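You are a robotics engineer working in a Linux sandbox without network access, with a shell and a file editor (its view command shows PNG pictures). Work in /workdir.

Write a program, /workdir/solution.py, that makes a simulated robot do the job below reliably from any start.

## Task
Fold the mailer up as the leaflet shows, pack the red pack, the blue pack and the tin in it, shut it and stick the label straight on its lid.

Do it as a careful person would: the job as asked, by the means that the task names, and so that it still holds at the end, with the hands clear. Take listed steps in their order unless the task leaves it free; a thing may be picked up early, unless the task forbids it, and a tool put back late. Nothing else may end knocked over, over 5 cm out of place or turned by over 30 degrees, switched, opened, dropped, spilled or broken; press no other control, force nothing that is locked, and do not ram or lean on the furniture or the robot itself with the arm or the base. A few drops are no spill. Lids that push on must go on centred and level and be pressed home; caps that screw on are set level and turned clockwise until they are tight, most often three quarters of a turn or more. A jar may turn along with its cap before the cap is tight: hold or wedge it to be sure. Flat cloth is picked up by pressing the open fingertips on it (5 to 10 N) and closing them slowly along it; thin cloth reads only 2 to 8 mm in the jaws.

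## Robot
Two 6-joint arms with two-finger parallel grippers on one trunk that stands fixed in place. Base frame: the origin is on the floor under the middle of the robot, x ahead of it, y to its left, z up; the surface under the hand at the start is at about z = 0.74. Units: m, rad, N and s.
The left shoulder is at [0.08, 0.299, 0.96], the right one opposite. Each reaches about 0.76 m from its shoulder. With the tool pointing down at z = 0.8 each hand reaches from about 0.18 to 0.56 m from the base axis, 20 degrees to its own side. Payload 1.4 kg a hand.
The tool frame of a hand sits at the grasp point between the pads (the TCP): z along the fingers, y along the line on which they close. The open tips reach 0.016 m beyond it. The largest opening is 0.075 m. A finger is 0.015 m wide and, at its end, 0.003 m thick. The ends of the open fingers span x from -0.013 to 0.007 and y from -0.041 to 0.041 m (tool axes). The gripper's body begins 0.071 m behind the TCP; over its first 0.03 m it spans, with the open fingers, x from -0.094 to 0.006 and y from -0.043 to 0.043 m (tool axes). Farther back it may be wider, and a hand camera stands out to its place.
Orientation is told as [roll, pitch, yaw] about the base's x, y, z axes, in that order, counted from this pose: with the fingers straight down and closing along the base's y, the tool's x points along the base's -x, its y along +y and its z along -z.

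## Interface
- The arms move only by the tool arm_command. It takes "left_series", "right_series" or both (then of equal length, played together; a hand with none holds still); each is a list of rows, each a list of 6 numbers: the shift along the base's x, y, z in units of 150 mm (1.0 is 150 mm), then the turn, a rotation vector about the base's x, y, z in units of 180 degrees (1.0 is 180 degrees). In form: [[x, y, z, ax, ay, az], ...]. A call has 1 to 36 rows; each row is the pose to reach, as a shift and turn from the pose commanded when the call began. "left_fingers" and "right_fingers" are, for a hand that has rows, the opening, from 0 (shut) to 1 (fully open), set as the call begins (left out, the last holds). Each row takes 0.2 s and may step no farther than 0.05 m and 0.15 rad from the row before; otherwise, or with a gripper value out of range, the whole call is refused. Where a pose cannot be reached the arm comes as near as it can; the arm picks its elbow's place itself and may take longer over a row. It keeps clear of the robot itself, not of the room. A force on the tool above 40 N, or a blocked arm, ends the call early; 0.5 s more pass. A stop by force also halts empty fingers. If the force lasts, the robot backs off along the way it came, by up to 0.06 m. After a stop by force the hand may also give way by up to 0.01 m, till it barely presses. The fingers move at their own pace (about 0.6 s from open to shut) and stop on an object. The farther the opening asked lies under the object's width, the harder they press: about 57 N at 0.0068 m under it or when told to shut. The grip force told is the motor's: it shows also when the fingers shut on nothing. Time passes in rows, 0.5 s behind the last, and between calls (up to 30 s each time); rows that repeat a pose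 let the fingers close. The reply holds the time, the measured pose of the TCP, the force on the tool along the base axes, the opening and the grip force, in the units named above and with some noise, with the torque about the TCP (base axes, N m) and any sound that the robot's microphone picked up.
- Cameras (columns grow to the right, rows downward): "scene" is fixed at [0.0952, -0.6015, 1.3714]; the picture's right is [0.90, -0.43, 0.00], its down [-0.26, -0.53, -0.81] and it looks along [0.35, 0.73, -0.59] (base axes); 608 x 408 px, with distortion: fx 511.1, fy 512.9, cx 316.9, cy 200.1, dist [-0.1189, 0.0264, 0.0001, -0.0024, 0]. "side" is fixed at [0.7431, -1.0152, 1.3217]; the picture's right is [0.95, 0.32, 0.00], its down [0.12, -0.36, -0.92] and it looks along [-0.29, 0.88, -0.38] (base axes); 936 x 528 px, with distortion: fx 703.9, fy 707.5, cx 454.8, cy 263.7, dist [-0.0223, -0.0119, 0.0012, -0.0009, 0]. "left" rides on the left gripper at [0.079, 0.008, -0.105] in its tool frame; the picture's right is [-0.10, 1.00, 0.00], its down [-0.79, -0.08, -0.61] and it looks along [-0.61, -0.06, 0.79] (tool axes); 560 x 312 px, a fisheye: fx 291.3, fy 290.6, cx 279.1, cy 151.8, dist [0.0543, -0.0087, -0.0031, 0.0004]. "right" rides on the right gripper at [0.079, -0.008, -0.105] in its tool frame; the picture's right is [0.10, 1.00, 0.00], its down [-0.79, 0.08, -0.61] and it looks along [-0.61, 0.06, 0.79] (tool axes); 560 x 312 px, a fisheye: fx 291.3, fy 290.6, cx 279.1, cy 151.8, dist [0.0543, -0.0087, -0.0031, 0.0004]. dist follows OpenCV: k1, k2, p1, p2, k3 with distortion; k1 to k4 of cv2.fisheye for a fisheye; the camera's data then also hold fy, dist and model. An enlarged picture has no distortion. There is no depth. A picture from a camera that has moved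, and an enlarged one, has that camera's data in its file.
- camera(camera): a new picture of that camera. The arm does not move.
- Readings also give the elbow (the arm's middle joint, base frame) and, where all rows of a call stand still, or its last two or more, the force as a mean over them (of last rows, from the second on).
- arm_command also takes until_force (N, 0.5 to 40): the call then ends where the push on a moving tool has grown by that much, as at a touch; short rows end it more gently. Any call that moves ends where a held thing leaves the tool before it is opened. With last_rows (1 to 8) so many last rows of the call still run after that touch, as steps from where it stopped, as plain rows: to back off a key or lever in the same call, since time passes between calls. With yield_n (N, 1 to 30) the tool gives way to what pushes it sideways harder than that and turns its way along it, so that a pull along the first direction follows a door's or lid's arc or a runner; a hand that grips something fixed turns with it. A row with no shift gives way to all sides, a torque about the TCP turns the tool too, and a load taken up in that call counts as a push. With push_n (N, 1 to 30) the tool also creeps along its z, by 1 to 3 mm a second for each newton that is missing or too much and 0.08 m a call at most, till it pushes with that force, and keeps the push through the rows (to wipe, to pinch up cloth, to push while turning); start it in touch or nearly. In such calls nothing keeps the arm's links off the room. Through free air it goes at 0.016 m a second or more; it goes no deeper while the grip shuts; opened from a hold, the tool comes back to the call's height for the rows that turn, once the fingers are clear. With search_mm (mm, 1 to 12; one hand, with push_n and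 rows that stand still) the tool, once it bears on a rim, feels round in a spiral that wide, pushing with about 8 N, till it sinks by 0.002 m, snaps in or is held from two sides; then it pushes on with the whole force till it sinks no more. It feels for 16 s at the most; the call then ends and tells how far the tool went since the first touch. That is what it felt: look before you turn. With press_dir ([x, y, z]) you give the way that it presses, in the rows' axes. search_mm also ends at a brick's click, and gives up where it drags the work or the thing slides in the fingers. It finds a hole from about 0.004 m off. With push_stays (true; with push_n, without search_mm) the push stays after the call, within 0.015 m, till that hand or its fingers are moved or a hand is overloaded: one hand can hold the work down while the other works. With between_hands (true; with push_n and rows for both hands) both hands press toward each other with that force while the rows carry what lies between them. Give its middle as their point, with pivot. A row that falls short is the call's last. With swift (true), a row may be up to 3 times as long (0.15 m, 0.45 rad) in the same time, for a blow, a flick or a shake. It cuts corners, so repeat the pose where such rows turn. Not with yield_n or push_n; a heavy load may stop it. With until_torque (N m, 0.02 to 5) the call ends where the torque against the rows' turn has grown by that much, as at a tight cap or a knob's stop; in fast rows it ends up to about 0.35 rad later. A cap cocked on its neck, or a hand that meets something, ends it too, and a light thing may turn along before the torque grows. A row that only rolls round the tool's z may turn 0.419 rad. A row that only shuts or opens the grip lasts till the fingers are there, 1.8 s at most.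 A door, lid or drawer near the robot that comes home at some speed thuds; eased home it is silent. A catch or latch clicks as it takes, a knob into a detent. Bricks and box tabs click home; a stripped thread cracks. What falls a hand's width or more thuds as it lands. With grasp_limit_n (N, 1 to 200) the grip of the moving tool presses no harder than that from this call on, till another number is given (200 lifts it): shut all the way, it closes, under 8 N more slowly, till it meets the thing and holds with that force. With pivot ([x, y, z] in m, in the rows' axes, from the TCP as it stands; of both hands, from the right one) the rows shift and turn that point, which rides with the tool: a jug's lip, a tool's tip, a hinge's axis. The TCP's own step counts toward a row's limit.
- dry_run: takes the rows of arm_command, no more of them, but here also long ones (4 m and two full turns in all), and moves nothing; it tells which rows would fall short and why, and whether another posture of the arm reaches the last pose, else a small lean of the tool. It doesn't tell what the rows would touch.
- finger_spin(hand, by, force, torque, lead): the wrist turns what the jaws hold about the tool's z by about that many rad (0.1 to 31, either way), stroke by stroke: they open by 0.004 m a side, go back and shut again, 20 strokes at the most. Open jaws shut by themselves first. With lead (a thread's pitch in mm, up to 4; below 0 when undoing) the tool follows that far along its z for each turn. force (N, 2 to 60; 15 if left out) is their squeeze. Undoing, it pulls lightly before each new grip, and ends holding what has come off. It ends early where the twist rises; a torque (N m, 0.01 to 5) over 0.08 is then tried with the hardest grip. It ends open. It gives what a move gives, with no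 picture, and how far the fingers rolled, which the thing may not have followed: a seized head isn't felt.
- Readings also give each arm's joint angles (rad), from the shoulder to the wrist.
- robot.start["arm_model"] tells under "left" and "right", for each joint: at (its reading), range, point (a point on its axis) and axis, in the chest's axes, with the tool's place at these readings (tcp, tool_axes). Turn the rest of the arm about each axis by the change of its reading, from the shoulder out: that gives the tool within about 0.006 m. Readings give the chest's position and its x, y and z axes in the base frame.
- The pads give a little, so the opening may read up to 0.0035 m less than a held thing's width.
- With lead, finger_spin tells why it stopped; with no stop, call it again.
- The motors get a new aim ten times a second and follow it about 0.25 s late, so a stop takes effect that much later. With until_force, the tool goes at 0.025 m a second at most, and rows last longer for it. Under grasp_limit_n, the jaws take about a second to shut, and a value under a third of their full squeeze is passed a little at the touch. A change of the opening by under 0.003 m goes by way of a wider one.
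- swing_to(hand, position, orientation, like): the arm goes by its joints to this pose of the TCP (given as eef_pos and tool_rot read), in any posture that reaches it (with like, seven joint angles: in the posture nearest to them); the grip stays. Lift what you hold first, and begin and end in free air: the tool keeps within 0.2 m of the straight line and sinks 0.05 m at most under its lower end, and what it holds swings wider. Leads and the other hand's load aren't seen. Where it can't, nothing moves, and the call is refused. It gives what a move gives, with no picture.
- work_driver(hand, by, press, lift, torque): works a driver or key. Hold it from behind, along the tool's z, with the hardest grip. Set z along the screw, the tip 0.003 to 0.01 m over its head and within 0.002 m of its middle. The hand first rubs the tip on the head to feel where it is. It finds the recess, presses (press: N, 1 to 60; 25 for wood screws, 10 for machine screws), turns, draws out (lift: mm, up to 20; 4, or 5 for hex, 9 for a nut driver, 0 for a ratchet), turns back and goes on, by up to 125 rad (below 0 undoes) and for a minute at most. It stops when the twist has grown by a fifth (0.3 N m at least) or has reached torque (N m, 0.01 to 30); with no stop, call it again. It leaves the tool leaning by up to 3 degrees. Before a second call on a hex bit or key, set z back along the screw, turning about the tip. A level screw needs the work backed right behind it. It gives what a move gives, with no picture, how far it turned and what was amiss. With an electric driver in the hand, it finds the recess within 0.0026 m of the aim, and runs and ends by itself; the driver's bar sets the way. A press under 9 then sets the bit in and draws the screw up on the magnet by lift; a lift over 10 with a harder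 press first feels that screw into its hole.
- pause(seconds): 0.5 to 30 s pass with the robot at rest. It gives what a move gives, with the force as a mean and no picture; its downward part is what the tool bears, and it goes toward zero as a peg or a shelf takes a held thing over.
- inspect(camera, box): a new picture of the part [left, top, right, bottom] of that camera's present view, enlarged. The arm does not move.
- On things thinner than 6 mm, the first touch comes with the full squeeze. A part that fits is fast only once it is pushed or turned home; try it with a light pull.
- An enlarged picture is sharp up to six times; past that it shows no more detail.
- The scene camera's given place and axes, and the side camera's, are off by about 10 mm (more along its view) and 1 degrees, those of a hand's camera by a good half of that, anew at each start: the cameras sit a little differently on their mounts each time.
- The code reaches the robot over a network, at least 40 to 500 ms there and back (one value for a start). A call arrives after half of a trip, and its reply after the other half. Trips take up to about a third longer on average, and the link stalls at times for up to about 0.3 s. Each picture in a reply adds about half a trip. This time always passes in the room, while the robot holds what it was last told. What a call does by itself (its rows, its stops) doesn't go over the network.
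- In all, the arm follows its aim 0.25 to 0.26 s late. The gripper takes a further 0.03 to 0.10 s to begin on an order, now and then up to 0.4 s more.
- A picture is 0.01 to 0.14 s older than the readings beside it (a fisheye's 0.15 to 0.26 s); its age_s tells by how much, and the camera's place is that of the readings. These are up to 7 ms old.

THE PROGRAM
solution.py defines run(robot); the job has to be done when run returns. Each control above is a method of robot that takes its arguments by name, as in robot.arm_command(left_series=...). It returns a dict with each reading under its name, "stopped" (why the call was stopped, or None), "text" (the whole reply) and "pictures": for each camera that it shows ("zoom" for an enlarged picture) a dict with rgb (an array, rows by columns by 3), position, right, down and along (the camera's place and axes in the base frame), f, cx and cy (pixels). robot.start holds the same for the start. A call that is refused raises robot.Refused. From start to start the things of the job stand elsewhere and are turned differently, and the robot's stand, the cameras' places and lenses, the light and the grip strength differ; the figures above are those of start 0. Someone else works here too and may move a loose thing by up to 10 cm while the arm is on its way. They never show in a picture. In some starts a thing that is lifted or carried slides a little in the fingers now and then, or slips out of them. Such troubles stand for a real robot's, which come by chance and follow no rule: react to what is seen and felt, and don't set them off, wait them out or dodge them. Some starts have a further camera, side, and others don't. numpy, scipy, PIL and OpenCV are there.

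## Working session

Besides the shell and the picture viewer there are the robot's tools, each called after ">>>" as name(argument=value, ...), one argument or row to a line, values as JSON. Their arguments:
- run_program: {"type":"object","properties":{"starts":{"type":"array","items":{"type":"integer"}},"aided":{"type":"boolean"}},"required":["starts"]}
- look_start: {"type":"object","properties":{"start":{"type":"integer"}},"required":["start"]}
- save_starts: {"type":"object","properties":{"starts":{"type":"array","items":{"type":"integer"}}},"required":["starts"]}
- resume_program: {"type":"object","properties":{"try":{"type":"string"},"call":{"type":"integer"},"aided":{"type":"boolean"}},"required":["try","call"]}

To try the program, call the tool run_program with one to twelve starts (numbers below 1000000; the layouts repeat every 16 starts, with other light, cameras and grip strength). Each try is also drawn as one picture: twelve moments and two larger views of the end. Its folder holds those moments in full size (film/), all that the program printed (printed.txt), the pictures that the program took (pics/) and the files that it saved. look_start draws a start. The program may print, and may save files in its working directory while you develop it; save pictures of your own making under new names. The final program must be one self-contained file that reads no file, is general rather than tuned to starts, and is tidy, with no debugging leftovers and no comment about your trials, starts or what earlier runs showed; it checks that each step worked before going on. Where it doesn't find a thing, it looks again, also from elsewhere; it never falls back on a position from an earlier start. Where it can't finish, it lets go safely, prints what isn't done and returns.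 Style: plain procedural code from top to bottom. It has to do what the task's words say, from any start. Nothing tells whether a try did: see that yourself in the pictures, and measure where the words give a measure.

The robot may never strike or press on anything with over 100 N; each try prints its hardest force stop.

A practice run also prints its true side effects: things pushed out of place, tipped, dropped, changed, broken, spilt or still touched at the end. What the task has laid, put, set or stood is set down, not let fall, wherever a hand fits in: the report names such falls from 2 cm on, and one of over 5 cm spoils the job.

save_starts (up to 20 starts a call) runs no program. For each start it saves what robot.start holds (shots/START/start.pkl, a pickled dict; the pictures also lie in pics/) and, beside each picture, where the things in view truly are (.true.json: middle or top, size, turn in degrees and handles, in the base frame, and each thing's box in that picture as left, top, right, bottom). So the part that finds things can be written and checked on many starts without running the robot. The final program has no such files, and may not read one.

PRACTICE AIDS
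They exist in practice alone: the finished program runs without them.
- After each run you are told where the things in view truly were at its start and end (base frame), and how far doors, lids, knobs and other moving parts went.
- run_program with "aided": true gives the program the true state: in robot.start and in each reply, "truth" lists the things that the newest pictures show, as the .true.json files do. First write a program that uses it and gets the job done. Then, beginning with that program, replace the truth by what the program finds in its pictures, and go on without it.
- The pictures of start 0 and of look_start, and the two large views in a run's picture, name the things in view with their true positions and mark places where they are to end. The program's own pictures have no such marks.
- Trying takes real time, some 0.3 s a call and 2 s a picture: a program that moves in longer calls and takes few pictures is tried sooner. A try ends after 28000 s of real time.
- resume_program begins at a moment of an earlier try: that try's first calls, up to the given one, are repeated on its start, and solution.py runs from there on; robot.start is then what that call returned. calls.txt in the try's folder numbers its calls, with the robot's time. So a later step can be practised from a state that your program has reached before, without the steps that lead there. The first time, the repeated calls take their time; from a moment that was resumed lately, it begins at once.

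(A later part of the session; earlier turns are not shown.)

```bash
cd /workdir; cat src/a_core.py
```

```text
"""Fold a roll-end mailer, pack it, shut it and label it."""
from itertools import product

import cv2
import numpy as np
from scipy.optimize import least_squares
from scipy.spatial.transform import Rotation

HANDS = ('left', 'right')
SIZES = {'tin': (0.05, 0.05, 0.021), 'red pack': (0.082, 0.043, 0.023), 'blue pack': (0.082, 0.043, 0.023)}
WARES = tuple(SIZES)
TABLE = 0.74
HALF = 0.0015                                # half the card's thickness
DOWN = np.diag([-1.0, 1.0, -1.0])            # the tool's axes with the fingers straight down
UP = np.array([0.0, 0.0, 1.0])
JOINTS = [0, 1, 3, 4, 5, 6]                  # the readings that belong to real joints
TIP = np.array([0.0005, 0.0, 0.016])         # the middle of the fingers' ends, in the tool frame
DEAD_BAND = np.radians([0.28, 0.7, 0.55, 0.45, 0.4, 0.35])
STIFFNESS = np.array([52, 75, 70, 21, 11, 10])   # of the joints, in N m per rad
S = {}                                       # all that is known of the robot and the scene


class Trouble(Exception):
    """A step that did not work."""


# ---------------------------------------------------------------- geometry

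def turn(axis, degrees):
    return Rotation.from_rotvec(np.radians(degrees) * np.asarray(axis, float)).as_matrix()


def rx(degrees):
    return turn([1, 0, 0], degrees)


def ry(degrees):
    return turn([0, 1, 0], degrees)


def rz(degrees):
    return turn([0, 0, 1], degrees)


def pose(R, p):
    T = np.eye(4)
    T[:3, :3], T[:3, 3] = R, p
    return T


def shift(p):
    return pose(np.eye(3), p)


def inv(T):
    return pose(T[:3, :3].T, -T[:3, :3].T @ T[:3, 3])


def app(T, points):
    return np.asarray(points, float) @ T[:3, :3].T + T[:3, 3]


def unit(v):
    return np.asarray(v, float) / (np.linalg.norm(v, axis=-1, keepdims=True) + 1e-12)


def nudge(x, about):
    """A small shift x[:3] and turn x[3:] about a point."""
    R = Rotation.from_rotvec(x[3:]).as_matrix()
    return pose(R, about - R @ about + x[:3])


def between(A, B):
    """The shift and the rotation vector that lead from pose(s) A to pose(s) B."""
    R = B[..., :3, :3] @ np.swapaxes(A[..., :3, :3], -1, -2)
    turns = Rotation.from_matrix(R.reshape(-1, 3, 3)).as_rotvec().reshape(R.shape[:-1])
    return np.concatenate([B[..., :3, 3] - A[..., :3, 3], turns], -1)


def blend(A, B, t):
    return nudge(t * between(A, B), A[:3, 3]) @ A


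def heading(T):
    return np.degrees(np.arctan2(T[1, 0], T[0, 0]))


def wrap(degrees, period=360):
    return (degrees + period / 2) % period - period / 2


# ---------------------------------------------------------------- arms

def make_arm(start, hand):
    """The arm's model; its errors are zero until it is calibrated."""
    m, chest = start['arm_model'][hand], np.array(start['chest position'])
    axis = unit(np.array(m['axis'])[JOINTS])
    arm = dict(at=np.array(m['at'])[JOINTS], range=np.array(m['range'])[JOINTS], axis=axis,
               point=np.array(m['point'])[JOINTS] + chest, skew=np.array([np.cross(np.eye(3), a) for a in axis]),
               tcp=pose(Rotation.from_matrix(np.array(m['tool_axes']).T).as_matrix(), m['tcp'] + chest),
               base=np.eye(4), offset=np.zeros(6), sag=np.zeros(6), tip=shift(TIP), lead=np.zeros(6),
               push=np.zeros(3), opening=0.075, load=np.zeros((0, 4)))
    arm['sent'] = read_pose(start, hand)
    arm['mount'] = inv(arm['sent'] @ arm['tip']) @ camera_pose(start['pictures'][hand])
    arm['aim'] = arm['at'].copy()
    return arm


def read_pose(reply, hand):
    return pose(Rotation.from_euler('xyz', reply[hand + '_tool_rot']).as_matrix() @ DOWN, reply[hand + '_eef_pos'])


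def chain(arm, q):
    """For joint angles (..., 6): the TCP pose, and each joint's axis and a point on it."""
    q = np.asarray(q)
    T = np.broadcast_to(np.eye(4), q.shape[:-1] + (4, 4))
    axes, points = [], []
    for i in range(6):
        a, K, p = (q[..., i] - arm['at'][i])[..., None, None], arm['skew'][i], arm['point'][i]
        axes.append(T[..., :3, :3] @ arm['axis'][i])
        points.append(T[..., :3, :3] @ p + T[..., :3, 3])
        step = np.zeros(T.shape)
        step[..., :3, :3] = np.eye(3) + np.sin(a) * K + (1 - np.cos(a)) * (K @ K)
        step[..., :3, 3], step[..., 3, 3] = p - step[..., :3, :3] @ p, 1
        T = T @ step
    return T @ arm['tcp'], np.stack(axes, -2), np.stack(points, -2)


def gravity_load(arm, q):
    """Roughly the torque that the arm's own weight puts on each joint."""
    T, axes, p = chain(arm, q)
    wrist, grip = (T @ [-0.044, 0, -0.165, 1])[..., :3], (T @ [-0.04, 0, -0.095, 1])[..., :3]
    middles = np.stack([p[..., 0, :], (p[..., 1, :] + p[..., 2, :]) / 2, (p[..., 2, :] + p[..., 3, :]) / 2,
                        p[..., 4, :], wrist, grip], -2)
    beyond = np.triu(np.ones((6, 6))) * [0, 1.4, 1.0, 0.45, 0.4, 0.7]
    lever = beyond @ middles - beyond.sum(1)[:, None] * p
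    return (np.cross(lever, [0, 0, -9.81]) * axes).sum(-1)


def tip_pose(arm, q):
    """Where the fingertips truly are at these joint readings."""
    return arm['base'] @ chain(arm, q + arm['offset'] + arm['sag'] * gravity_load(arm, q))[0] @ arm['tip']


def solve_chain(arm, goal, q, rounds=40):
    """Joint angles for TCP pose(s), and how far they fall short."""
    q = np.broadcast_to(q, goal.shape[:-2] + (6,)).copy()
    weight = np.array([1, 1, 1, 0.2, 0.2, 0.2])
    low, high = arm['range'][:, 0] - 0.3, arm['range'][:, 1] + 0.3
    low[2] = 0.35
    for _ in range(rounds):
        T, axes, points = chain(arm, q)
        miss = between(T, goal) * weight
        if np.abs(miss).max() < 2e-5:
            break
        Jt = np.concatenate([np.cross(axes, T[..., None, :3, 3] - points), axes], -1) * weight
        step = np.linalg.solve(Jt @ np.swapaxes(Jt, -1, -2) + 1e-4 * np.eye(6), Jt @ miss[..., None])[..., 0]
        q = np.clip(q + step * np.minimum(1, 0.4 / (np.abs(step).max(-1, keepdims=True) + 1e-9)), low, high)
    return q, np.linalg.norm(miss, axis=-1)


def solve(hand, goal, q=None):
    """Joint readings that put the fingertips at the pose(s), and the room left to the joints' ends (rad)."""
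    arm = S[hand]
    q, miss = solve_chain(arm, inv(arm['base']) @ np.asarray(goal) @ inv(arm['tip']),
                          np.array([0.5, 0.5, 1.7, 0.6, 1.57, 0.0]) if q is None else q)
    q = q - arm['offset'] - arm['sag'] * gravity_load(arm, q)
    room = np.minimum(np.minimum(q - arm['range'][:, 0], arm['range'][:, 1] - q).min(-1), q[..., 2] - 0.45)
    return q, np.where(miss < 1e-3, room, -0.5 - 10 * miss)


def joints(hand):
    """The present joint readings, sharpened by the finer reading of the tool's pose."""
    reply = S['reply']
    return solve_chain(S[hand], read_pose(reply, hand), np.array(reply[hand + '_joint angles'])[JOINTS], 3)[0]


def where(hand):
    arm, q = S[hand], joints(hand)
    felt = np.array(S['reply'][hand + '_ft_force']) * arm['push'].any()
    return tip_pose(arm, q + 0.4 * arm['sag'] * joint_load(arm, q, felt))


def aimed(hand):
    return tip_pose(S[hand], S[hand]['aim'])


def send(commands, **options):
    play({h: list(chain(S[h], np.array(q))[0]) for h, q in commands.items()}, **options)


def play(poses, **options):
    """Play rows of TCP poses. A stop by force or a row out of reach is Trouble; what slips is left to the caller."""
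    series = {h: [S[h]['sent'], *poses[h]] for h in poses}
    rows = {h: [] for h in series}
    for i in range(len(next(iter(poses.values())))):
        steps = np.array([between(T[i], T[i + 1]) for T in series.values()])
        parts = 1 + int(max(np.linalg.norm(steps[:, :3], axis=1).max() / 0.049,
                            np.linalg.norm(steps[:, 3:], axis=1).max() / 0.148))
        for h, T in series.items():
            rows[h] += [blend(T[i], T[i + 1], (k + 1) / parts) for k in range(parts)]
    for first in range(0, len(next(iter(rows.values()))), 36):
        call = dict(options)
        for h in rows:
            part = np.array(rows[h][first:first + 36])
            call[h + '_series'] = (between(S[h]['sent'], part) / ([0.15] * 3 + [np.pi] * 3)).tolist()
            call[h + '_fingers'] = float(np.clip(S[h]['opening'] / 0.075, 0, 1))
            S[h]['sent'] = part[-1]
        reply = S['reply'] = S['robot'].arm_command(**call)
        S['sounds'].append(reply.get('heard') or '')
        short = ' '.join(key for key in reply if 'out of reach' in key)
        if not reply['stopped'] and not short:
            continue
        meant = {h: S[h]['sent'] for h in HANDS}
        for h in HANDS:
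            if reply['stopped'] or h in short:
                S[h]['sent'] = read_pose(reply, h)
        if 'left the tool' in str(reply['stopped']):
            gaps = [np.linalg.norm(between(S[h]['sent'], np.array(rows[h][first:first + 36]))[:, :3], axis=1) for h in rows]
            first, count = first + np.max(gaps, 0).argmin(), len(next(iter(rows.values())))
            return play({h: rows.get(h, [meant[h]] * count)[first:] for h in HANDS}, **options)
        for h in HANDS:
            if S[h]['sent'] is not meant[h]:
                S[h].update(aim=joints(h), lead=np.zeros(6), push=np.zeros(3))
        raise Trouble(reply['stopped'] or short)


def joint_load(arm, q, force):
    """The joint torques of a force at the fingertips."""
    T, axes, points = chain(arm, q)
    return np.cross(axes, app(T, TIP) - points) @ force


def follow(tracks, pushes=None, wait=0, **options):
    """Run along joint tracks. Each command leads by the joint's dead band and by what it gives under the push."""
    commands = {}
    for h, track in tracks.items():
        arm, commands[h] = S[h], []
        for i in list(range(len(track))) + [-1] * wait:
            arm['lead'] = np.clip(arm['lead'] + 4 * (track[i] - arm['aim']), -DEAD_BAND, DEAD_BAND)
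            arm['aim'], arm['push'] = track[i], pushes[h][i] if pushes else arm['push']
            q = arm['aim'] + arm['lead'] + joint_load(arm, arm['aim'], arm['push']) / STIFFNESS
            commands[h].append(np.clip(q, arm['range'][:, 0] + 0.003, arm['range'][:, 1] - 0.003))
    send(commands, **options)


def with_force(step):
    return step if isinstance(step, tuple) else (step, np.zeros(3))


def move(paths, speed=0.1, spin=0.6, **options):
    """Take the fingertips of one or both hands straight through lists of poses, or of (pose, force to push with)."""
    last = {h: (aimed(h), S[h]['push']) for h in paths}
    rows, pushes = {h: [] for h in paths}, {h: [] for h in paths}
    for i in range(max(map(len, paths.values()))):
        goal = {h: with_force(path[min(i, len(path) - 1)]) for h, path in paths.items()}
        steps = np.array([np.r_[between(last[h][0], goal[h][0]), goal[h][1] - last[h][1]] for h in paths])
        count = 1 + int(5 * (np.linalg.norm(steps.reshape(-1, 3, 3), axis=2) / [speed, spin, 20]).max())
        for h in paths:
            rows[h] += [blend(last[h][0], goal[h][0], (k + 1) / count) for k in range(count)]
            pushes[h] += list(np.linspace(last[h][1], goal[h][1], count + 1)[1:])
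        last = goal
    tracks = {}
    for h in paths:
        tracks[h], room = solve(h, rows[h], S[h]['aim'])
        if room.min() < -0.1:
            raise Trouble(f'the {h} hand cannot reach {rows[h][room.argmin()][:3, 3].round(3)}')
    follow(tracks, pushes, **options)


def settle(hands, within=0.0012, rounds=3):
    """In free air, correct the commands until the fingertips are where they are aimed."""
    for _ in range(rounds):
        commands = {}
        for h in hands:
            arm = S[h]
            if np.linalg.norm(between(where(h), aimed(h))[:3]) > within:
                miss = arm['aim'] - joints(h)
                pull = np.clip((arm['lead'] + miss) * np.sign(miss), 0.7 * DEAD_BAND, 3 * DEAD_BAND) * np.sign(miss)
                arm['lead'] = np.where(np.abs(miss) > 0.0015, pull, arm['lead'])
                commands[h] = [np.clip(arm['aim'] + arm['lead'], arm['range'][:, 0] + 0.003, arm['range'][:, 1] - 0.003)]
        if not commands:
            break
        send(commands)


def fingers(openings, **options):
    for h, opening in openings.items():
        S[h]['opening'] = opening
    follow({h: [S[h]['aim']] for h in openings}, wait=2, **options)


# ---------------------------------------------------------------- cameras

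def camera_pose(picture):
    R = Rotation.from_matrix(np.array([picture['right'], picture['down'], picture['along']], float).T)
    return pose(R.as_matrix(), picture['position'])


def look(camera):
    """A new picture, with the camera's calibrated pose under 'pose'."""
    picture = S['robot'].camera(camera=camera)['pictures'][camera]
    picture['camera'] = camera
    picture['joints'] = {h: joints(h) for h in HANDS}
    picture['widths'] = {h: S['reply'][h + '_width'] for h in HANDS}
    if camera in HANDS:
        picture['pose'] = where(camera) @ S[camera]['mount']
    else:
        picture['pose'] = S['fixed'].setdefault(camera, camera_pose(picture))
    return picture


def project(picture, points, C=None):
    X = app(inv(picture['pose'] if C is None else C), points)
    if picture.get('model') == 'fisheye':
        r = np.hypot(X[..., 0], X[..., 1]) + 1e-12
        t = np.arctan2(r, X[..., 2])
        scale = t * np.polyval(list(picture['dist'])[::-1] + [1], np.minimum(t * t, 2.5)) / r
        x, y = X[..., 0] * scale, X[..., 1] * scale
    else:
        k1, k2, p1, p2, k3 = picture.get('dist', np.zeros(5))
        x, y = X[..., 0] / np.maximum(X[..., 2], 1e-3), X[..., 1] / np.maximum(X[..., 2], 1e-3)
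        r2 = np.minimum(x * x + y * y, 1.0)
        scale = 1 + r2 * (k1 + r2 * (k2 + r2 * k3))
        x, y = x * scale + 2 * p1 * x * y + p2 * (r2 + 2 * x * x), y * scale + p1 * (r2 + 2 * y * y) + 2 * p2 * x * y
    return np.stack([picture['f'] * x + picture['cx'], picture.get('fy', picture['f']) * y + picture['cy']], -1)


def in_view(picture, pixels, margin=3):
    return ((pixels > margin) & (pixels < np.array(picture['rgb'].shape[1::-1]) - 1 - margin)).all(-1)


def sample(image, pixels):
    pixels = pixels.astype(np.float32)
    return cv2.remap(image, pixels[..., 0], pixels[..., 1], cv2.INTER_LINEAR, borderMode=cv2.BORDER_REPLICATE)


def smooth(picture):
    if 'smooth' not in picture:
        picture['smooth'] = cv2.GaussianBlur(picture['rgb'].astype(np.float32), (0, 0), 0.7)
    return picture['smooth']


def level_grid(low, high, cell, z):
    """Points of a level plane, with x along the rows and y along the columns."""
    x, y = np.meshgrid(np.arange(low[0], high[0], cell), np.arange(low[1], high[1], cell), indexing='ij')
    return np.stack([x, y, np.full(x.shape, z)], -1)


def plan_view(picture, grid):
    """The picture's colours at a grid of points, and which of them it sees."""
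    pixels = project(picture, grid)
    return sample(smooth(picture), pixels), in_view(picture, pixels)
```

```bash
cd /workdir; cat src/b_card.py src/c_calib.py src/d_shapes.py
```

```text
# ---------------------------------------------------------------- the mailer's shape
# Its frame: origin in the middle of the floor, u toward the lid, v to the left, w up.

def make_panels():
    """name: (parent, point on the crease, the crease's axis, outline), in mm on the flat blank."""
    def mirrored(half):
        return half + [(u, -v) for u, v in half[::-1]]
    ear = [(59.5, 92.5), (111.5, 92.5), (110, 119), (96.3, 143.8), (63.5, 143.8), (59.5, 139.8)]
    inner = [(53.3, 160.5), (50.7, 215.2), (40, 215.2), (37.5, 218), (21.5, 218), (19, 215.2)]
    panels = {
        'floor': (None, (0, 0), (1, 0), mirrored([(56.5, 95.8), (-56.5, 95.8)])),
        'front': ('floor', (-56.5, 0), (0, 1),
                  mirrored([(-56.5, 92.5), (-113.8, 92.5), (-113.8, 10.3), (-106.5, 7.3), (-103.7, 2)])),
        'back': ('floor', (56.5, 0), (0, -1), mirrored([(114.3, 92.5), (56.5, 92.5)])),
        'lid': ('back', (114.3, 0), (0, -1), mirrored([(223.8, 84.3), (114.3, 84.3)])),
        'tuck': ('lid', (223.8, 0), (0, -1), mirrored([(275, 58), (272, 69), (264, 77), (253, 79.5), (223.8, 79.5)]))}
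    for side, s in (('L', 1), ('R', -1)):
        for name, parent, v, shape in (
                ('front ear', 'front', 92.5, [(-u, v) for u, v in ear[::-1]]),
                ('back ear', 'back', 92.5, ear),
                ('outer', 'floor', 95.8, [(56, 95.8), (57.8, 99), (57.8, 153.8), (-57.8, 153.8), (-57.8, 99), (-56, 95.8)]),
                ('top', 'outer ' + side, 153.8, [(53.4, 153.8), (53.4, 160.5), (-53.4, 160.5), (-53.4, 153.8)]),
                ('inner', 'top ' + side, 160.5, inner + [(-u, v) for u, v in inner[::-1]]),
                ('wing', 'lid', 84.3, [(216.5, 84.3), (199, 132.5), (162.5, 132.5), (143, 120), (131, 110.5),
                                       (123, 101.5), (119, 93), (117, 84.3)])):
            panels[name + ' ' + side] = (parent, (0, s * v), (s, 0), [(a, s * b) for a, b in shape][::s])
    return panels


PANELS = make_panels()


def make_rim(step=4):
    """Points along all panels' outlines: place, outward normal, panel, and whether it is the blank's outer edge."""
    shapes = [np.float32(panel[3]) for panel in PANELS.values()]
    rim = []
    for index, shape in enumerate(shapes):
        for a, b in zip(shape, np.roll(shape, -1, 0)):
            count, normal = int(np.linalg.norm(b - a) / step), unit([b[1] - a[1], a[0] - b[0]])
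            for k in range(count):
                p = a + (k + 0.5) / count * (b - a)
                free = all(cv2.pointPolygonTest(other, (p + 3.5 * normal).tolist(), False) < 0 for other in shapes)
                rim.append((np.append(p, 0) / 1000, np.append(normal, 0), index, free))
    return [np.array(column) for column in zip(*rim)]


RIM, RIM_NORMAL, RIM_PANEL, RIM_FREE = make_rim()


def lying(x, y, degrees):
    """The pose(s) of the mailer on the table."""
    T, cos, sin = np.tile(shift([0, 0, TABLE + HALF]), np.shape(x) + (1, 1)), np.cos(np.radians(degrees)), np.sin(np.radians(degrees))
    T[..., 0, 0], T[..., 0, 1], T[..., 0, 3], T[..., 1, 0], T[..., 1, 1], T[..., 1, 3] = cos, -sin, x, sin, cos, y
    return T


def spot_of(T):
    return np.array([T[0, 3], T[1, 3], heading(T)])


def panel_frames(box, angles):
    """For each panel, the motion that takes it from the flat blank to its place."""
    frames = {'floor': box}
    for name, (parent, point, axis, _) in list(PANELS.items())[1:]:
        fold = np.radians(angles.get(name, 0)) * np.array([0, 0, 0, *axis, 0])
        frames[name] = frames[parent] @ nudge(fold, np.array([*point, 0]) / 1000)
    return frames


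# ---------------------------------------------------------------- finding the blank

def brownness(rgb):
    return np.log((rgb[..., 0] + 8) / (rgb[..., 2] + 8))


def match_blank(picture):
    """The blank's rough pose, from the brown patch that it makes on the table, and the share of it that is seen."""
    cell = 0.005
    grid = level_grid((0.0, -0.6), (1.0, 0.6), cell, TABLE)
    rgb, seen = plan_view(picture, grid)
    hue = (rgb[..., 1] - rgb[..., 2]) / np.maximum(rgb[..., 0] - rgb[..., 2], 1)
    brown = brownness(rgb)
    plain = np.percentile(brown[seen & (rgb[..., 1] > 90)], 40)
    card = np.clip((brown - plain - 0.15) / 0.15, 0, 1) * seen * (hue > 0.25) * (hue < 0.85)
    best = (-np.inf, None)
    for angle in range(0, 360, 3):
        stencil = np.zeros((121, 121), np.float32)
        for panel in PANELS.values():
            corners = np.array(panel[3]) @ rz(angle)[:2, :2].T / 1000 / cell + 60
            cv2.fillPoly(stencil, [np.int32(corners[:, ::-1] * 16)], 1.0, shift=4)
        weights = (2 * stencil - cv2.dilate(stencil, np.ones((9, 9)))) / stencil.sum()
        score = cv2.filter2D(card.astype(np.float32), -1, weights, borderType=cv2.BORDER_CONSTANT)
        if score.max() > best[0]:
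            best = (score.max(), lying(*grid[np.unravel_index(score.argmax(), score.shape)][:2], angle))
    return best[1], best[0]


def blank_edges(picture, C, box, reach):
    """Points of the flat blank's outline, the pixels where the picture shows them, and the edge's normals there."""
    points, outward = app(box, RIM[RIM_FREE]), RIM_NORMAL[RIM_FREE] @ box[:3, :3].T
    points[:, 2] -= HALF * np.sign(((C[:3, 3] - points) * outward).sum(1))
    pixels = project(picture, points, C)
    along = project(picture, points + 1e-3 * np.cross([0, 0, 1], outward), C) - pixels
    normals = unit(along[:, ::-1] * [-1, 1])
    steps = np.arange(-reach - 6, reach + 6.1, 0.5)
    profile = sample(smooth(picture), pixels[:, None] + steps[:, None] * normals[:, None])
    brown, rise = brownness(profile), np.gradient(profile[..., 2], axis=1)[:, 12:-12]
    score = rise * np.clip((brown[:, :-24] - brown[:, 20:-4] - 0.08) / 0.1, 0, 1)
    i, k = np.arange(len(score)), np.clip(score.argmax(1), 1, score.shape[1] - 2)
    before, peak, after = rise[i, k - 1], rise[i, k], rise[i, k + 1]
    found = steps[12 + k] + np.clip(0.25 * (before - after) / (before - 2 * peak + after - 1e-6), -0.5, 0.5)
    hits = pixels + found[:, None] * normals
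    good = (score[i, k] > 2.0) & in_view(picture, hits)
    return points[good], hits[good], normals[good]


def sight_blank(picture, box, reaches):
    """The camera pose from which a blank at 'box' looks as in this picture, the fit's weights, and its support."""
    start, x = picture['pose'], np.zeros(6)
    for reach in reaches:
        points, hits, normals = blank_edges(picture, nudge(x, start[:3, 3]) @ start, box, reach)

        def misses(x):
            off = project(picture, points, nudge(x, start[:3, 3]) @ start) - hits
            return np.r_[(off * normals).sum(1), x * reach / ([0.1] * 3 + [0.4] * 3)]
        fit = least_squares(misses, x, loss='cauchy', f_scale=reach / 5, x_scale=[0.001] * 3 + [0.005] * 3, max_nfev=12)
        x = fit.x
    weights = np.linalg.cholesky(np.linalg.inv(np.linalg.inv(fit.jac.T @ fit.jac + np.eye(6))
                                               + np.diag([0.0005] * 3 + [0.0015] * 3) ** 2)).T
    return nudge(x, start[:3, 3]) @ start, weights, int((np.abs(fit.fun[:-6]) < 0.6).sum())
# ---------------------------------------------------------------- calibration

def side_of(hand):
    return 1 if hand == 'left' else -1


def other(hand):
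    return 'right' if hand == 'left' else 'left'


def swing(goals, rate=0.9):
    """Go to joint readings along straight lines in joint space."""
    count = 2 + int(5 * max(np.abs(q - S[h]['aim']).max() for h, q in goals.items()) / rate)
    follow({h: np.linspace(S[h]['aim'], q, count)[1:] for h, q in goals.items()})


def parked(hand):
    return solve(hand, pose(rz(-20 * side_of(hand)) @ DOWN, [0.3, 0.38 * side_of(hand), 0.96]))[0]


def find_blank():
    """The blank's rough pose from a fixed camera, or failing that from a hand's."""
    for camera in [c for c in ('scene', 'side') if c in S['robot'].start['pictures']] + list(HANDS):
        box, share = match_blank(look(camera))
        if share > 0.5:
            return box
    raise Trouble('the flat mailer was not found')


def survey_postures(hand, box, count):
    """Widely different postures, well above all things, from which the hand's camera sees much of the blank."""
    s, rng = side_of(hand), np.random.default_rng(0)
    goals = np.array([pose(rz(-s * rng.uniform(-50, 130)) @ ry(rng.uniform(-40, 25)) @ rx(rng.uniform(-45, 45)) @ DOWN,
                           [rng.uniform(0.27, 0.52), s * rng.uniform(-0.08, 0.26), TABLE + rng.uniform(0.11, 0.15)])
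                      for _ in range(500)])
    q, room = solve(hand, goals)
    picture, rim = S['robot'].start['pictures'][hand], app(box, RIM[RIM_FREE])
    pixels = np.array([project(picture, rim, goal @ S[hand]['mount']) for goal in goals])
    seen = (in_view(picture, pixels, 15) & (pixels[..., 1] < 230)).mean(1) * (room > 0.12) * (q[:, 2] < 2.2)
    q = q[np.argsort(-seen)[:90]]
    chosen = [S[hand]['aim']]
    for _ in range(count):
        gaps = np.linalg.norm((q[:, None] - chosen) * [2, 1, 1, 1, 1.5, 0.7], axis=2).min(1)
        chosen.append(q[gaps.argmax()])
    return sorted(chosen[1:], key=lambda posture: posture[5])


def fingertip_pixels(hand, pictures):
    """Where the open fingers' near corners stand in the hand's pictures."""
    gray = np.percentile([smooth(p).mean(2) for p in pictures], 60, axis=0).astype(np.float32)
    corners = np.array([[0.005, s * (pictures[0]['widths'][hand] / 2 + 0.0012), 0] for s in (-1, 1)])
    pixels = []
    for x0, y0 in np.int32(project(pictures[0], corners, S[hand]['mount'])) - 30:
        window = cv2.resize(gray[y0:y0 + 65, x0:x0 + 60], None, fx=4, fy=4, interpolation=cv2.INTER_CUBIC)
        level = 0.6 * np.percentile(window[-30:], 10) + 0.4 * np.median(window[:60])
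        labels = cv2.connectedComponents(np.uint8(window < level))[1]
        rows, columns = np.nonzero(labels == np.bincount(labels[-1], minlength=2)[1:].argmax() + 1)
        pixels.append([x0 + columns[rows < rows.min() + 12].mean() / 4 - 0.375, y0 + rows.min() / 4 - 0.5])
    return corners, np.array(pixels)


def set_errors(hand, x):
    """Put 25 error values into the arm's model: base, joint offsets, sag, camera mount and fingertips."""
    arm = S[hand]
    arm['base'] = nudge(x[:6], arm['point'][0])
    arm['offset'], arm['sag'] = x[6:12], np.r_[0, x[12:16], 0]
    arm['tip'] = shift(TIP + x[22:25])
    arm['mount'] = nudge(x[16:22], arm['told mount'][:3, 3]) @ arm['told mount']


def fit_arms():
    """Fit both arms' errors, and the places where the blank lay, to all sightings of it."""
    spread = np.r_[[0.004] * 3, [0.012] * 3, np.radians([0.7, 0.7, 1, 2, 2, 2.5]), np.radians([0.05, 0.08, 0.3, 0.5]),
                   [0.005] * 3, [0.007] * 3, [0.001] * 3]
    usual = np.r_[np.zeros(12), np.radians([0.03, 0.12, 0.5, 0.9]), np.zeros(9)]
    boxes = S['blank places']

    def misses(x):
        places = np.array([lying(*(p * [0.02, 0.02, 3] + [b[0, 3], b[1, 3], heading(b)]))
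                           for p, b in zip(x[50:].reshape(-1, 3), boxes)])
        out = [x[:50], 0.2 * x[50:]]
        for hand, errors in zip(HANDS, x[:50].reshape(2, 25)):
            set_errors(hand, usual + errors * spread)
            arm = S[hand]
            q, place, seen_from, weights = map(np.array, zip(*arm['sightings']))
            off = between(places[place] @ seen_from, tip_pose(arm, q) @ arm['mount'])
            out.append((weights @ off[..., None]).ravel())
            corners, pixels = arm['fingertips']
            out.append((project(S['robot'].start['pictures'][hand], corners, arm['mount']) - pixels).ravel() / 0.3)
        return np.concatenate(out), places
    fit = least_squares(lambda x: misses(x)[0], np.zeros(50 + 3 * len(boxes)), max_nfev=4)
    fit = least_squares(lambda x: misses(x)[0], fit.x, loss='soft_l1', f_scale=2.0, max_nfev=4)
    S['blank places'] = list(misses(fit.x)[1])
    S['box'] = S['blank places'][-1]
    S['fit'] = fit.x, fit.fun, spread, usual  #DEV


def add_sighting(hand, reaches):
    picture = look(hand)
    C, weights, support = sight_blank(picture, S['blank places'][-1], reaches)
    print(hand, 'support', support)  #DEV
    if support > 70:
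        S[hand]['sightings'].append((picture['joints'][hand], len(S['blank places']) - 1,
                                     inv(S['blank places'][-1]) @ C, weights))
    return picture


def calibrate():
    """Use the flat blank as a target to learn where each hand and its camera truly are."""
    swing({h: parked(h) for h in HANDS})
    S['blank places'] = [find_blank()]
    for hand in HANDS:
        arm, pictures = S[hand], []
        arm['sightings'], arm['told mount'] = [], arm['mount']
        for q in survey_postures(hand, S['blank places'][-1], 8):
            swing({hand: q})
            S['reply'] = S['robot'].pause(seconds=0.5)
            pictures.append(add_sighting(hand, (36, 18, 8, 4, 2)))
        arm['fingertips'] = fingertip_pixels(hand, pictures)
        swing({hand: parked(hand)})
    fit_arms()


def begin(robot):
    S.clear()
    S.update(robot=robot, reply=robot.start, fixed={}, angles={}, things={}, sounds=[])
    for hand in HANDS:
        S[hand] = make_arm(robot.start, hand)
# ---------------------------------------------------------------- clearances
# The arms are strings of balls (x, y, z, radius); things are blocks (pose, half sizes).

def beads(a, b, radius, count, end_radius=None):
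    return np.linspace([*a, radius], [*b, radius if end_radius is None else end_radius], count) / 1000


FINGER = np.concatenate([beads((4.5, 1.3, 14.7), (2.5, 3.5, -12), 1.3, 6, 3.5), beads((1.5, 4.5, -19), (-5, 11, -52), 4.5, 4, 11),
                         beads((-4, 1.3, 14.7), (-48, 4, -38), 1.3, 10, 4), beads((-58, 6, -46), (-86, 9, -58), 6, 3, 9),
                         beads((-8, 3, -4), (-35, 12, -55), 3, 5, 12)])
PALM = np.concatenate([beads((x, -27, -77), (x, 27, -77), 16, 3) for x in (-12, -45, -78)]
                      + [beads((-44, 0, -100), (-44, 0, -170), 31, 4), beads((0, 0, -122), (60, 0, -122), 9, 4),
                         beads((84, 0, -118), (84, 0, -118), 22, 1)])
PEDESTAL = (shift([0.05, 0, 0.685]), np.array([0.1, 0.45, 0.2]))
MAST = (shift([0, 0, 1.2]), np.array([0.04, 0.04, 0.35]))


def arm_balls(hand, q, opening):
    """Balls that cover the fingers, the hand and the arm at joint readings (..., 6)."""
    arm = S[hand]
    T, axes, p = chain(arm, q + arm['offset'] + arm['sag'] * gravity_load(arm, q))
    finger = FINGER + [0, opening / 2, 0, 0]
    local = np.concatenate([finger, finger * [1, -1, 1, 1], PALM * [1, 1 + 11 * opening, 1, 1], arm['load']])
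    middles = [local[:, :3] @ np.swapaxes(T[..., :3, :3], -1, -2) + T[..., None, :3, 3]]
    forearm = p[..., 3, :] - p[..., 2, :]
    knee = p[..., 2, :] + 0.057 * forearm + 0.231 * np.cross(forearm, axes[..., 2, :])
    radii = [local[:, 3]]
    for a, b, sizes in ((p[..., 4, :], p[..., 4, :] - 0.03 * axes[..., 4, :], [40, 38]),
                        (p[..., 3, :], knee, [54, 52, 48, 44] + [40] * 4), (p[..., 2, :], p[..., 1, :], [40] * 7)):
        middles.append(np.linspace(a, b, len(sizes), axis=-2))
        radii.append(np.array(sizes) / 1000)
    return app(arm['base'], np.concatenate(middles, -2)), np.concatenate(radii)


def block_gap(balls, block):
    beyond = np.abs(app(inv(block[0]), balls[0])) - block[1]
    return (np.linalg.norm(np.maximum(beyond, 0), axis=-1) + np.minimum(beyond.max(-1), 0) - balls[1]).min(-1)


def ball_gap(a, b):
    square = (a[0] ** 2).sum(-1)[..., None] + (b[0] ** 2).sum(-1)[..., None, :] - 2 * a[0] @ np.swapaxes(b[0], -1, -2)
    return (np.sqrt(np.maximum(square, 0)) - a[1][:, None] - b[1]).min((-1, -2))


def panel_gaps(balls, name, frame):
    """Each ball's distance from a panel."""
    local, outline = app(inv(frame), balls[0]), cv2.convexHull(np.float32(PANELS[name][3]))[:, 0] / 1000
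    normals = unit((np.roll(outline, -1, 0) - outline)[:, ::-1] * [1, -1])
    beside, above = (local[..., :2] @ normals.T - (outline * normals).sum(1)).max(-1), np.abs(local[..., 2]) - HALF
    return np.hypot(np.maximum(beside, 0), np.maximum(above, 0)) - balls[1]


def clearances(hand, q, opening, angles):
    """The arm's distances from the mailer, the table, other things and the robot itself, at joint readings (..., 6)."""
    balls, partner = arm_balls(hand, q, opening), S[other(hand)]
    frames = panel_frames(S['box'], angles)
    near = (balls[0][..., :-10, :], balls[1][:-10])
    told = partner['aim'] + joint_load(partner, partner['aim'], partner['push']) / STIFFNESS
    card = np.min([panel_gaps(near, name, frames[name]) for name in PANELS], 0)
    ends = np.flatnonzero(np.tile(FINGER[:, 2] > -0.015, 2))
    return dict(mailer=card.min(-1), body=np.delete(card, ends, -1).min(-1),
                table=(near[0][..., 2] - near[1]).min(-1) - TABLE,
                things=np.min([block_gap(near, block) for block in [MAST, *S['things'].values()]], 0),
                pedestal=block_gap(near, PEDESTAL) - 0.02,
                partner=np.min([ball_gap(balls, arm_balls(other(hand), posture, partner['opening']))
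                                for posture in (partner['aim'], told, *partner.get('plan', []))], 0) - 0.015)
```

```bash
cd /workdir; cat src/e_tools.py src/e_wares.py src/e_xplan.py
```

```text
# ---------------------------------------------------------------- getting about

def at(hand, u, v, w, yaw=0, back=0, out=0):
    """A fingertip pose in the mailer's frame (mm, degrees), mirrored for the right hand.

    With all angles zero the fingers point down and close along v, with the camera toward -u.
    After the yaw the wrist leans toward the lid by 'back' and to the hand's own side by 'out'."""
    s = side_of(hand)
    return S['box'] @ pose(rx(-s * out) @ ry(back) @ rz(s * yaw) @ DOWN, np.array([u, s * v, w]) / 1000)


def way(hand, u, v, w):
    """A vector of the mailer's frame, mirrored for the right hand, in base axes."""
    return S['box'][:3, :3] @ [u, side_of(hand) * v, w]


def raised(T, height):
    return shift([0, 0, height]) @ T


def tipped(T, degrees):
    """The pose with the wrist leaning toward the camera's side."""
    return T @ pose(ry(-degrees), [0, 0, 0])


def touching(T, *directions):
    """Draw the pose back until the shut fingers' corners, not their middle, reach its place."""
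    for d in directions:
        T = shift(-np.abs(d @ T[:3, :2]) @ [0.0055, 0.0025] * np.asarray(d)) @ T
    return T


def carried(panel, angles, pinned):
    """The motion of whatever clings to a panel, from the flat blank to these angles, while another is pinned."""
    frames = panel_frames(S['box'], angles)
    return S['box'] @ inv(frames[pinned]) @ frames[panel] @ inv(S['box'])


def least_clearance(hand, q):
    return np.min(list(clearances(hand, q, S[hand]['opening'], S['angles']).values()), 0)


def joint_track(postures, step):
    lengths = np.r_[0, np.cumsum(np.abs(np.diff(postures, axis=0) * [1.5, 1.5, 1.2, 1, 1, 0.7]).max(1) + 1e-9)]
    marks = lengths[-1] * (1 - np.cos(np.linspace(0.6, np.pi - 0.3, 3 + int(lengths[-1] / step)))) / 2
    marks = (marks - marks[0]) / (marks[-1] - marks[0]) * lengths[-1]
    return np.array([np.interp(marks, lengths, column) for column in np.transpose(postures)]).T


def go(hand, T, opening=None):
    """Take a hand through free air to a pose, by way of up to two other postures."""
    arm, rng = S[hand], np.random.default_rng(0)
    arm['opening'] = arm['opening'] if opening is None else opening
    goal, room = solve(hand, T)
    if room < -0.08:
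        raise Trouble(f'the {hand} hand cannot reach {T[:3, 3].round(3)}')
    ends = np.array([arm['aim'], goal])
    end_gaps, end_places = least_clearance(hand, ends) - 0.002, tip_pose(arm, ends)[:, :3, 3]

    def spare(postures):
        track = joint_track(postures, 0.07)
        away = np.linalg.norm(tip_pose(arm, track)[:, None, :3, 3] - end_places, axis=2)
        return (least_clearance(hand, track) - np.minimum(0.02, (end_gaps + 0.12 * away).min(1))).min()
    routes, best = [ends], (-np.inf, ends)
    for spread in (0.04, 0.08, 0.12, 0.17):
        offsets = spread * np.r_[[[0, 0, 1]], rng.uniform([-1, -0.3, 0.2], [0.4, 1, 1.2], (5, 3))] * [1, side_of(hand), 1]
        stops, room = solve(hand, [[shift(o) @ end for end in (aimed(hand), T)] for o in offsets], ends)
        for pair, fine in zip(stops, room > 0):
            routes += [[ends[0], *pair[use], ends[1]] for use in ([0], [1], [0, 1]) if fine[use].all()]
    for route in routes:
        best = max(best, (spare(route), route), key=lambda entry: entry[0])
        if best[0] > 0:
            break
    print('   go', hand, len(best[1]), round(best[0] * 1000)) if best[0] < 0 else None  #DEV
    if best[0] < -0.018:
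        raise Trouble(f'the {hand} hand has no free way to {T[:3, 3].round(3)}')
    follow({hand: joint_track(best[1], 0.16)[1:]})


def spare_room(hand, path, opening=0):
    """The least room that an arm has on a path; from the mailer it has to be clear only in the first pose."""
    poses, forces = zip(*map(with_force, path))
    q, room = solve(hand, poses)
    told = q + np.array([joint_load(S[hand], *pair) for pair in zip(q, forces)]) / STIFFNESS
    gaps = clearances(hand, np.array([q, told]), opening, S['angles'])
    return min(0.1 * room.min(), gaps['things'][0].min() - 0.003, gaps['body'][0, 0] + 0.002,
               gaps['pedestal'].min(), gaps['partner'].min())


def roomiest(hand, options, path_of=list, opening=0):
    """The first option whose path has room to spare, or else the one with most."""
    best = (-np.inf, None)
    for option in options:
        best = max(best, (round(spare_room(hand, path_of(option), opening), 3), option), key=lambda entry: entry[0])
        if best[0] >= 0.008:
            break
    print('   roomiest', STEP[0], hand, round(best[0] * 1000)) if best[0] < 0.002 and STEP[0]!='round' else None  #DEV
    return best[1]


def hold(hand, spots, work, brace=0, force=18):
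    """Pin the mailer to the table at one of the spots, in a stance that leaves the other hand room for its work."""
    s = side_of(hand)
    S[other(hand)]['plan'] = solve(other(hand), [with_force(step)[0] for step in work])[0]
    stances = [rx(-s * out) @ ry(back) @ rz(s * yaw) @ DOWN
               for out in (25, 34, 10) for back in (-12, -22, 3) for yaw in (-45, 0, 22, -90)]
    T = roomiest(hand, ([(touching(pose(R, spot), -UP), -force * UP)] for spot in spots for R in stances))[0][0]
    S[other(hand)]['plan'] = []
    go(hand, raised(T, 0.008), 0)
    move({hand: [raised(T, -0.001), (T, brace - 0.75 * force * UP)]}, speed=0.03)
    missing = np.clip(force - S['reply'][hand + '_ft_force'][2], -0.3 * force, 0.5 * force)
    move({hand: [(T, S[hand]['push'] - 0.8 * missing * UP)]})
    tell('  hold ' + tip(hand), [])  #DEV


def let_go(hand, height=0.012):
    T = aimed(hand)
    move({hand: [T, raised(T, height)]})


def against(hand, panel, angles, spot, lean, force=0, depth=0, face=-1):
    """Fingers on a panel's outer face (or its inner one) at a spot of the flat blank, and their force on it.

    The spot touches them 'depth' mm behind their ends."""
    frame, T = panel_frames(S['box'], {**S['angles'], **angles})[panel], at(hand, 0, 0, 0, *lean)
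    T[:3, 3] = app(frame, [spot[0] / 1000, side_of(hand) * spot[1] / 1000, face * HALF])
    T = touching(T, -face * frame[:3, 2]) @ shift([0, 0, depth / 1000])
    lowest = 2 * T[2, 3] - touching(T, -UP)[2, 3]
    return raised(T, max(0, TABLE - lowest)), -face * force * frame[:3, 2]


def lag(hand):
    """How far the fingertips are from where they are aimed."""
    return where(hand)[:3, 3] - aimed(hand)[:3, 3]


def pry_path(T, panel, inward, push, bends):
    """A finger's way from a stance at a flat panel's edge, as it lifts the panel through a list of bends."""
    T = touching(T, inward, -UP)
    motions = [carried(panel, bend, 'floor') for bend in bends]
    return [(T, push * inward - UP)] + [(M @ T, M[:3, :3] @ (push * inward + 0.5 * UP)) for M in motions]


def pry(hand, path):
    """Lift a panel that lies flat by the friction of a finger's side on its edge."""
    push = path[0][1] + UP
    inward = unit(push)
    on_top = shift(0.012 * inward + 2 * HALF * UP) @ path[0][0]
    go(hand, raised(on_top, 0.007), 0)
    move({hand: [raised(on_top, -0.002)]}, speed=0.02)
    error = np.clip(where(hand)[2, 3] - on_top[2, 3], -0.002, 0.003)
    path = [(raised(T, error), force) for T, force in path]
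    T = path[0][0]
    outside = shift(-0.007 * inward + 0.0005 * UP) @ T
    move({hand: [raised(on_top, 0.006), raised(outside, 0.008), outside]}, speed=0.04)
    move({hand: [(T, 2.5 * inward), (T, 3 * inward - 5 * UP), (T, push - 5 * UP), path[0]]}, speed=0.02)
    tell('  engaged %.1f ' % (error * 1000) + tip(hand), [])  #DEV
    for i, step in enumerate(path[1:]):
        if lag(hand) @ unit(S[hand]['push']) > 0.018:
            break
        move({hand: [step]}, speed=0.07 if i else 0.02, spin=0.35)
        tell('  lifted ' + tip(hand)) if i == len(path) - 2 else None  #DEV
    move({hand: [shift(-0.016 * unit(S[hand]['push'])) @ aimed(hand)]})


def gripping(hand, panel, angles, spot, direction, camera=1):
    """Jaws astride a panel with their ends at a spot of the flat blank and the wrist in a direction from there."""
    wrist = way(hand, *rz(direction)[:, 0])
    beside = camera * way(hand, *rz(direction)[:, 1])
    flat = pose(np.c_[beside, np.cross(beside, wrist), -wrist], at(hand, *spot, 0)[:3, 3])
    return carried(panel, {**S['angles'], **angles}, 'floor') @ flat


def drawn_back(T, distance):
    return T @ shift([0, 0, -distance])


def brace(hand, u, v):
    """Change the sideways force of a hand that pins the mailer."""
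    move({hand: [(aimed(hand), way(hand, u, v, S[hand]['push'][2]))]})
# ---------------------------------------------------------------- picking and placing

def grasp_on(name, lean, along=0):
    """A fingertip pose in a ware's frame."""
    return tipped(pose(DOWN, [along * (name != 'tin'), 0, 0.007 - SIZES[name][2] / 2]), lean)


def pick(name, styles):
    """Pick a ware up with the left hand in one of the styles (lean, shift from its middle), and return the grasp."""
    for _ in range(6):
        place = S['things'][name][0]
        turns = [pose(rz(yaw), [0, 0, 0]) for yaw in ((0, -30, 30, -60, 60, -90) if name == 'tin' else (0, 180))]
        spin, grasp = roomiest('left', [(spin, grasp_on(name, *style)) for style in styles for spin in turns],
                               lambda option: [raised(place @ option[0] @ option[1], z) for z in (0, 0.05)], 0.075)
        T = place @ spin @ grasp
        go('left', drawn_back(T, 0.05), 0.075)
        locate(name)
        change = between(place, S['things'][name][0])
        if np.linalg.norm(change[:3]) > 0.02 or abs(change[5]) > 0.4:
            continue
        T = S['things'][name][0] @ spin @ grasp
        move({'left': [raised(T, 0.025), T]}, speed=0.07)
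        settle(['left'], 0.002, 1)
        fingers({'left': 0}, grasp_limit_n=30)
        move({'left': [raised(T, 0.04)]})
        if holds(name):
            S['left']['load'] = np.c_[app(shift(TIP) @ inv(grasp), [[x, 0, 0.01] for x in (-0.022, 0.022)]), [0.025] * 2]
            del S['things'][name]
            return grasp
        fingers({'left': 0.075}, grasp_limit_n=200)
    raise Trouble(f'the {name} could not be picked up')


def holds(name):
    return abs(S['reply']['left_width'] - (0.05 if name == 'tin' else 0.043)) < 0.006


def put_aside(name, place):
    step('aside');print('   aside',name,place[:2,3])  #DEV
    half, grasp = S['things'][name][1], pick(name, [(lean, 0) for lean in (25, 35, 10, 42, -5)])
    T = roomiest('left', ([place @ pose(rz(yaw), [0, 0, 0]) @ grasp] for yaw in (0, 180)))[0]
    go('left', raised(T, 0.035))
    move({'left': [(T, -UP)]}, speed=0.06)
    fingers({'left': 0.065}, grasp_limit_n=200)
    S['left']['load'], S['things'][name] = np.zeros((0, 4)), (place, half)
    move({'left': [raised(T, 0.035)]})
# ---------------------------------------------------------------- choosing where the mailer stands
# A stage is (the creases' angles, {hand: poses on the way to a place}, {hand: poses at that place}).
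# All poses are given for the place where the mailer is now.

def outline_at(spots, angles):
    """The mailer's outline as balls, for spots (..., 3) of x, y and heading."""
    frames = np.array(list(panel_frames(np.eye(4), angles).values()))[RIM_PANEL[RIM_FREE][::4]]
    rim = np.einsum('nij,nj->ni', frames[:, :3, :3], RIM[RIM_FREE][::4]) + frames[:, :3, 3]
    places = lying(*np.moveaxis(spots, -1, 0))
    return rim @ np.swapaxes(places[..., :3, :3], -1, -2) + places[..., None, :3, 3], np.zeros(len(rim))


def slide_route(a, b, count):
    """Spots between two others, so that the blank turns about its own middle."""
    def middle(spots):
        return 0.065 * np.stack([np.cos(np.radians(spots[..., 2])), np.sin(np.radians(spots[..., 2])), 0 * spots[..., 2]], -1)
    route = np.linspace(a + middle(a), b + middle(b), count + 1, axis=-2)[..., 1:, :]
    return route - middle(route)


def stage_room(stage, spots, origin):
    """For each spot, the room that a stage has there and on the way from the origin, and the balls that it sweeps."""
    angles, ride, work = stage
    room, swept = [spots[:, 0] - S['edge'] - 0.03], [outline_at(slide_route(origin, spots, 5), angles)]
    for hand, steps, route in ([(h, steps, slide_route(origin, spots, len(steps))) for h, steps in ride.items()]
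                               + [(h, steps, spots[:, None]) for h, steps in work.items()]):
        q, spare = solve(hand, lying(*np.moveaxis(route, -1, 0)) @ inv(S['box']) @ [with_force(step)[0] for step in steps])
        middles, radii = arm_balls(hand, q, 0.03)
        swept.append((middles[..., 2 * len(FINGER):-10, :], radii[2 * len(FINGER):-10]))
        room += [0.1 * spare.min(1) + 0.004, block_gap(swept[-1], PEDESTAL).min(1) - 0.02]
    for block in [S['things'][name] for name in S['things'] if name not in WARES]:
        cramped = np.maximum(0, 0.02 - block_gap(outline_at(origin, angles), block)) * (np.ndim(origin) == 1)
        room.append((block_gap(swept[0], block) + np.linspace(cramped, 0, 5, axis=-1)).min(1) + 0.006)
        room += [block_gap(balls, block).min(1) - 0.004 for balls in swept[1:]]
    return np.min(room, 0), swept


def spot_grid(origin):
    headings = np.linspace(min(-30, origin[2]), max(30, origin[2]), 11)
    return np.array([origin] + [(x, y, a) for x in np.arange(max(0.27, S['edge'] + 0.05), 0.48, 0.025)
                                for y in np.arange(-0.1, 0.23, 0.025) for a in headings])


def plan_places(stages, dislike=0):
    """A score, a spot for each stage (for the first, the present one) and all balls that are swept."""
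    origin, least, toll, places, sweeps = spot_of(S['box']), 0.02, 0, [], []
    for stage in stages:
        spots = spot_grid(origin) if places else origin[None]
        room, swept = stage_room(stage, spots, origin)
        cost = 0.025 * np.linalg.norm((spots - origin) * [1, 1, 0.003], axis=1) + (dislike if places else 0)
        for name in set(WARES) & set(S['things']):
            cost += 0.003 * (np.min([block_gap(balls, S['things'][name]).min(1) for balls in swept], 0) < 0.012)
        best = np.argmax(np.minimum(room, 0.02) + 20 * np.minimum(room - 0.008, 0) - cost)
        origin, least, toll = spots[best], min(least, room[best]), toll + cost[best]
        places.append(origin)
        sweeps += [(middles[best], radii) for middles, radii in swept]
        if least < -0.008:
            return -np.inf, None, None
    return least - toll, places, sweeps


def best_plan(choices, dislike=0):
    """Of {choice: stages}, the best choice and its spots; the wares are moved out of its way."""
    plans = {choice: plan_places(stages, dislike) for choice, stages in choices.items()}
    choice = max(plans, key=lambda choice: plans[choice][0])
    if plans[choice][1] is None:
        raise Trouble('there is no room to work on the mailer')
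    print('   plan', STEP[0], choice, round(plans[choice][0] * 1000), *plans[choice][1])  #DEV
    make_way(plans[choice][2])
    return choice, plans[choice][1]


def make_way(sweeps):
    """Move the wares that lie where the mailer or the arms will pass toward the far left corner."""
    sweeps = sweeps + [outline_at(spot_of(S['box']), S['angles'])]
    for name in sorted(set(WARES) & set(S['things']), key=lambda name: -S['things'][name][0][0, 3]):
        half = S['things'][name][1]
        if min(block_gap(balls, S['things'][name]).min() for balls in sweeps[:-1]) > 0.008:
            continue

        def merit(place):
            hand = app(place, [[-0.02, 0, 0], [0.02, 0, 0]]), 0.045
            gaps = [block_gap(hand, block) - 0.02 * (n == 'wall') for n, block in S['things'].items() if n != name]
            gaps.append(0.54 - np.hypot(*(place[:2, 3] - S['left']['point'][0, :2])))
            return min(0.015, *gaps, *(block_gap(balls, (place, half)).min() for balls in sweeps)) + place[:2, 3] @ [0.01, 0.02]
        put_aside(name, max((shift([x, y, TABLE + half[2]]) for x in np.arange(S['edge'] + 0.07, 0.66, 0.02)
                             for y in np.arange(0.14, 0.46, 0.02)), key=merit))
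```

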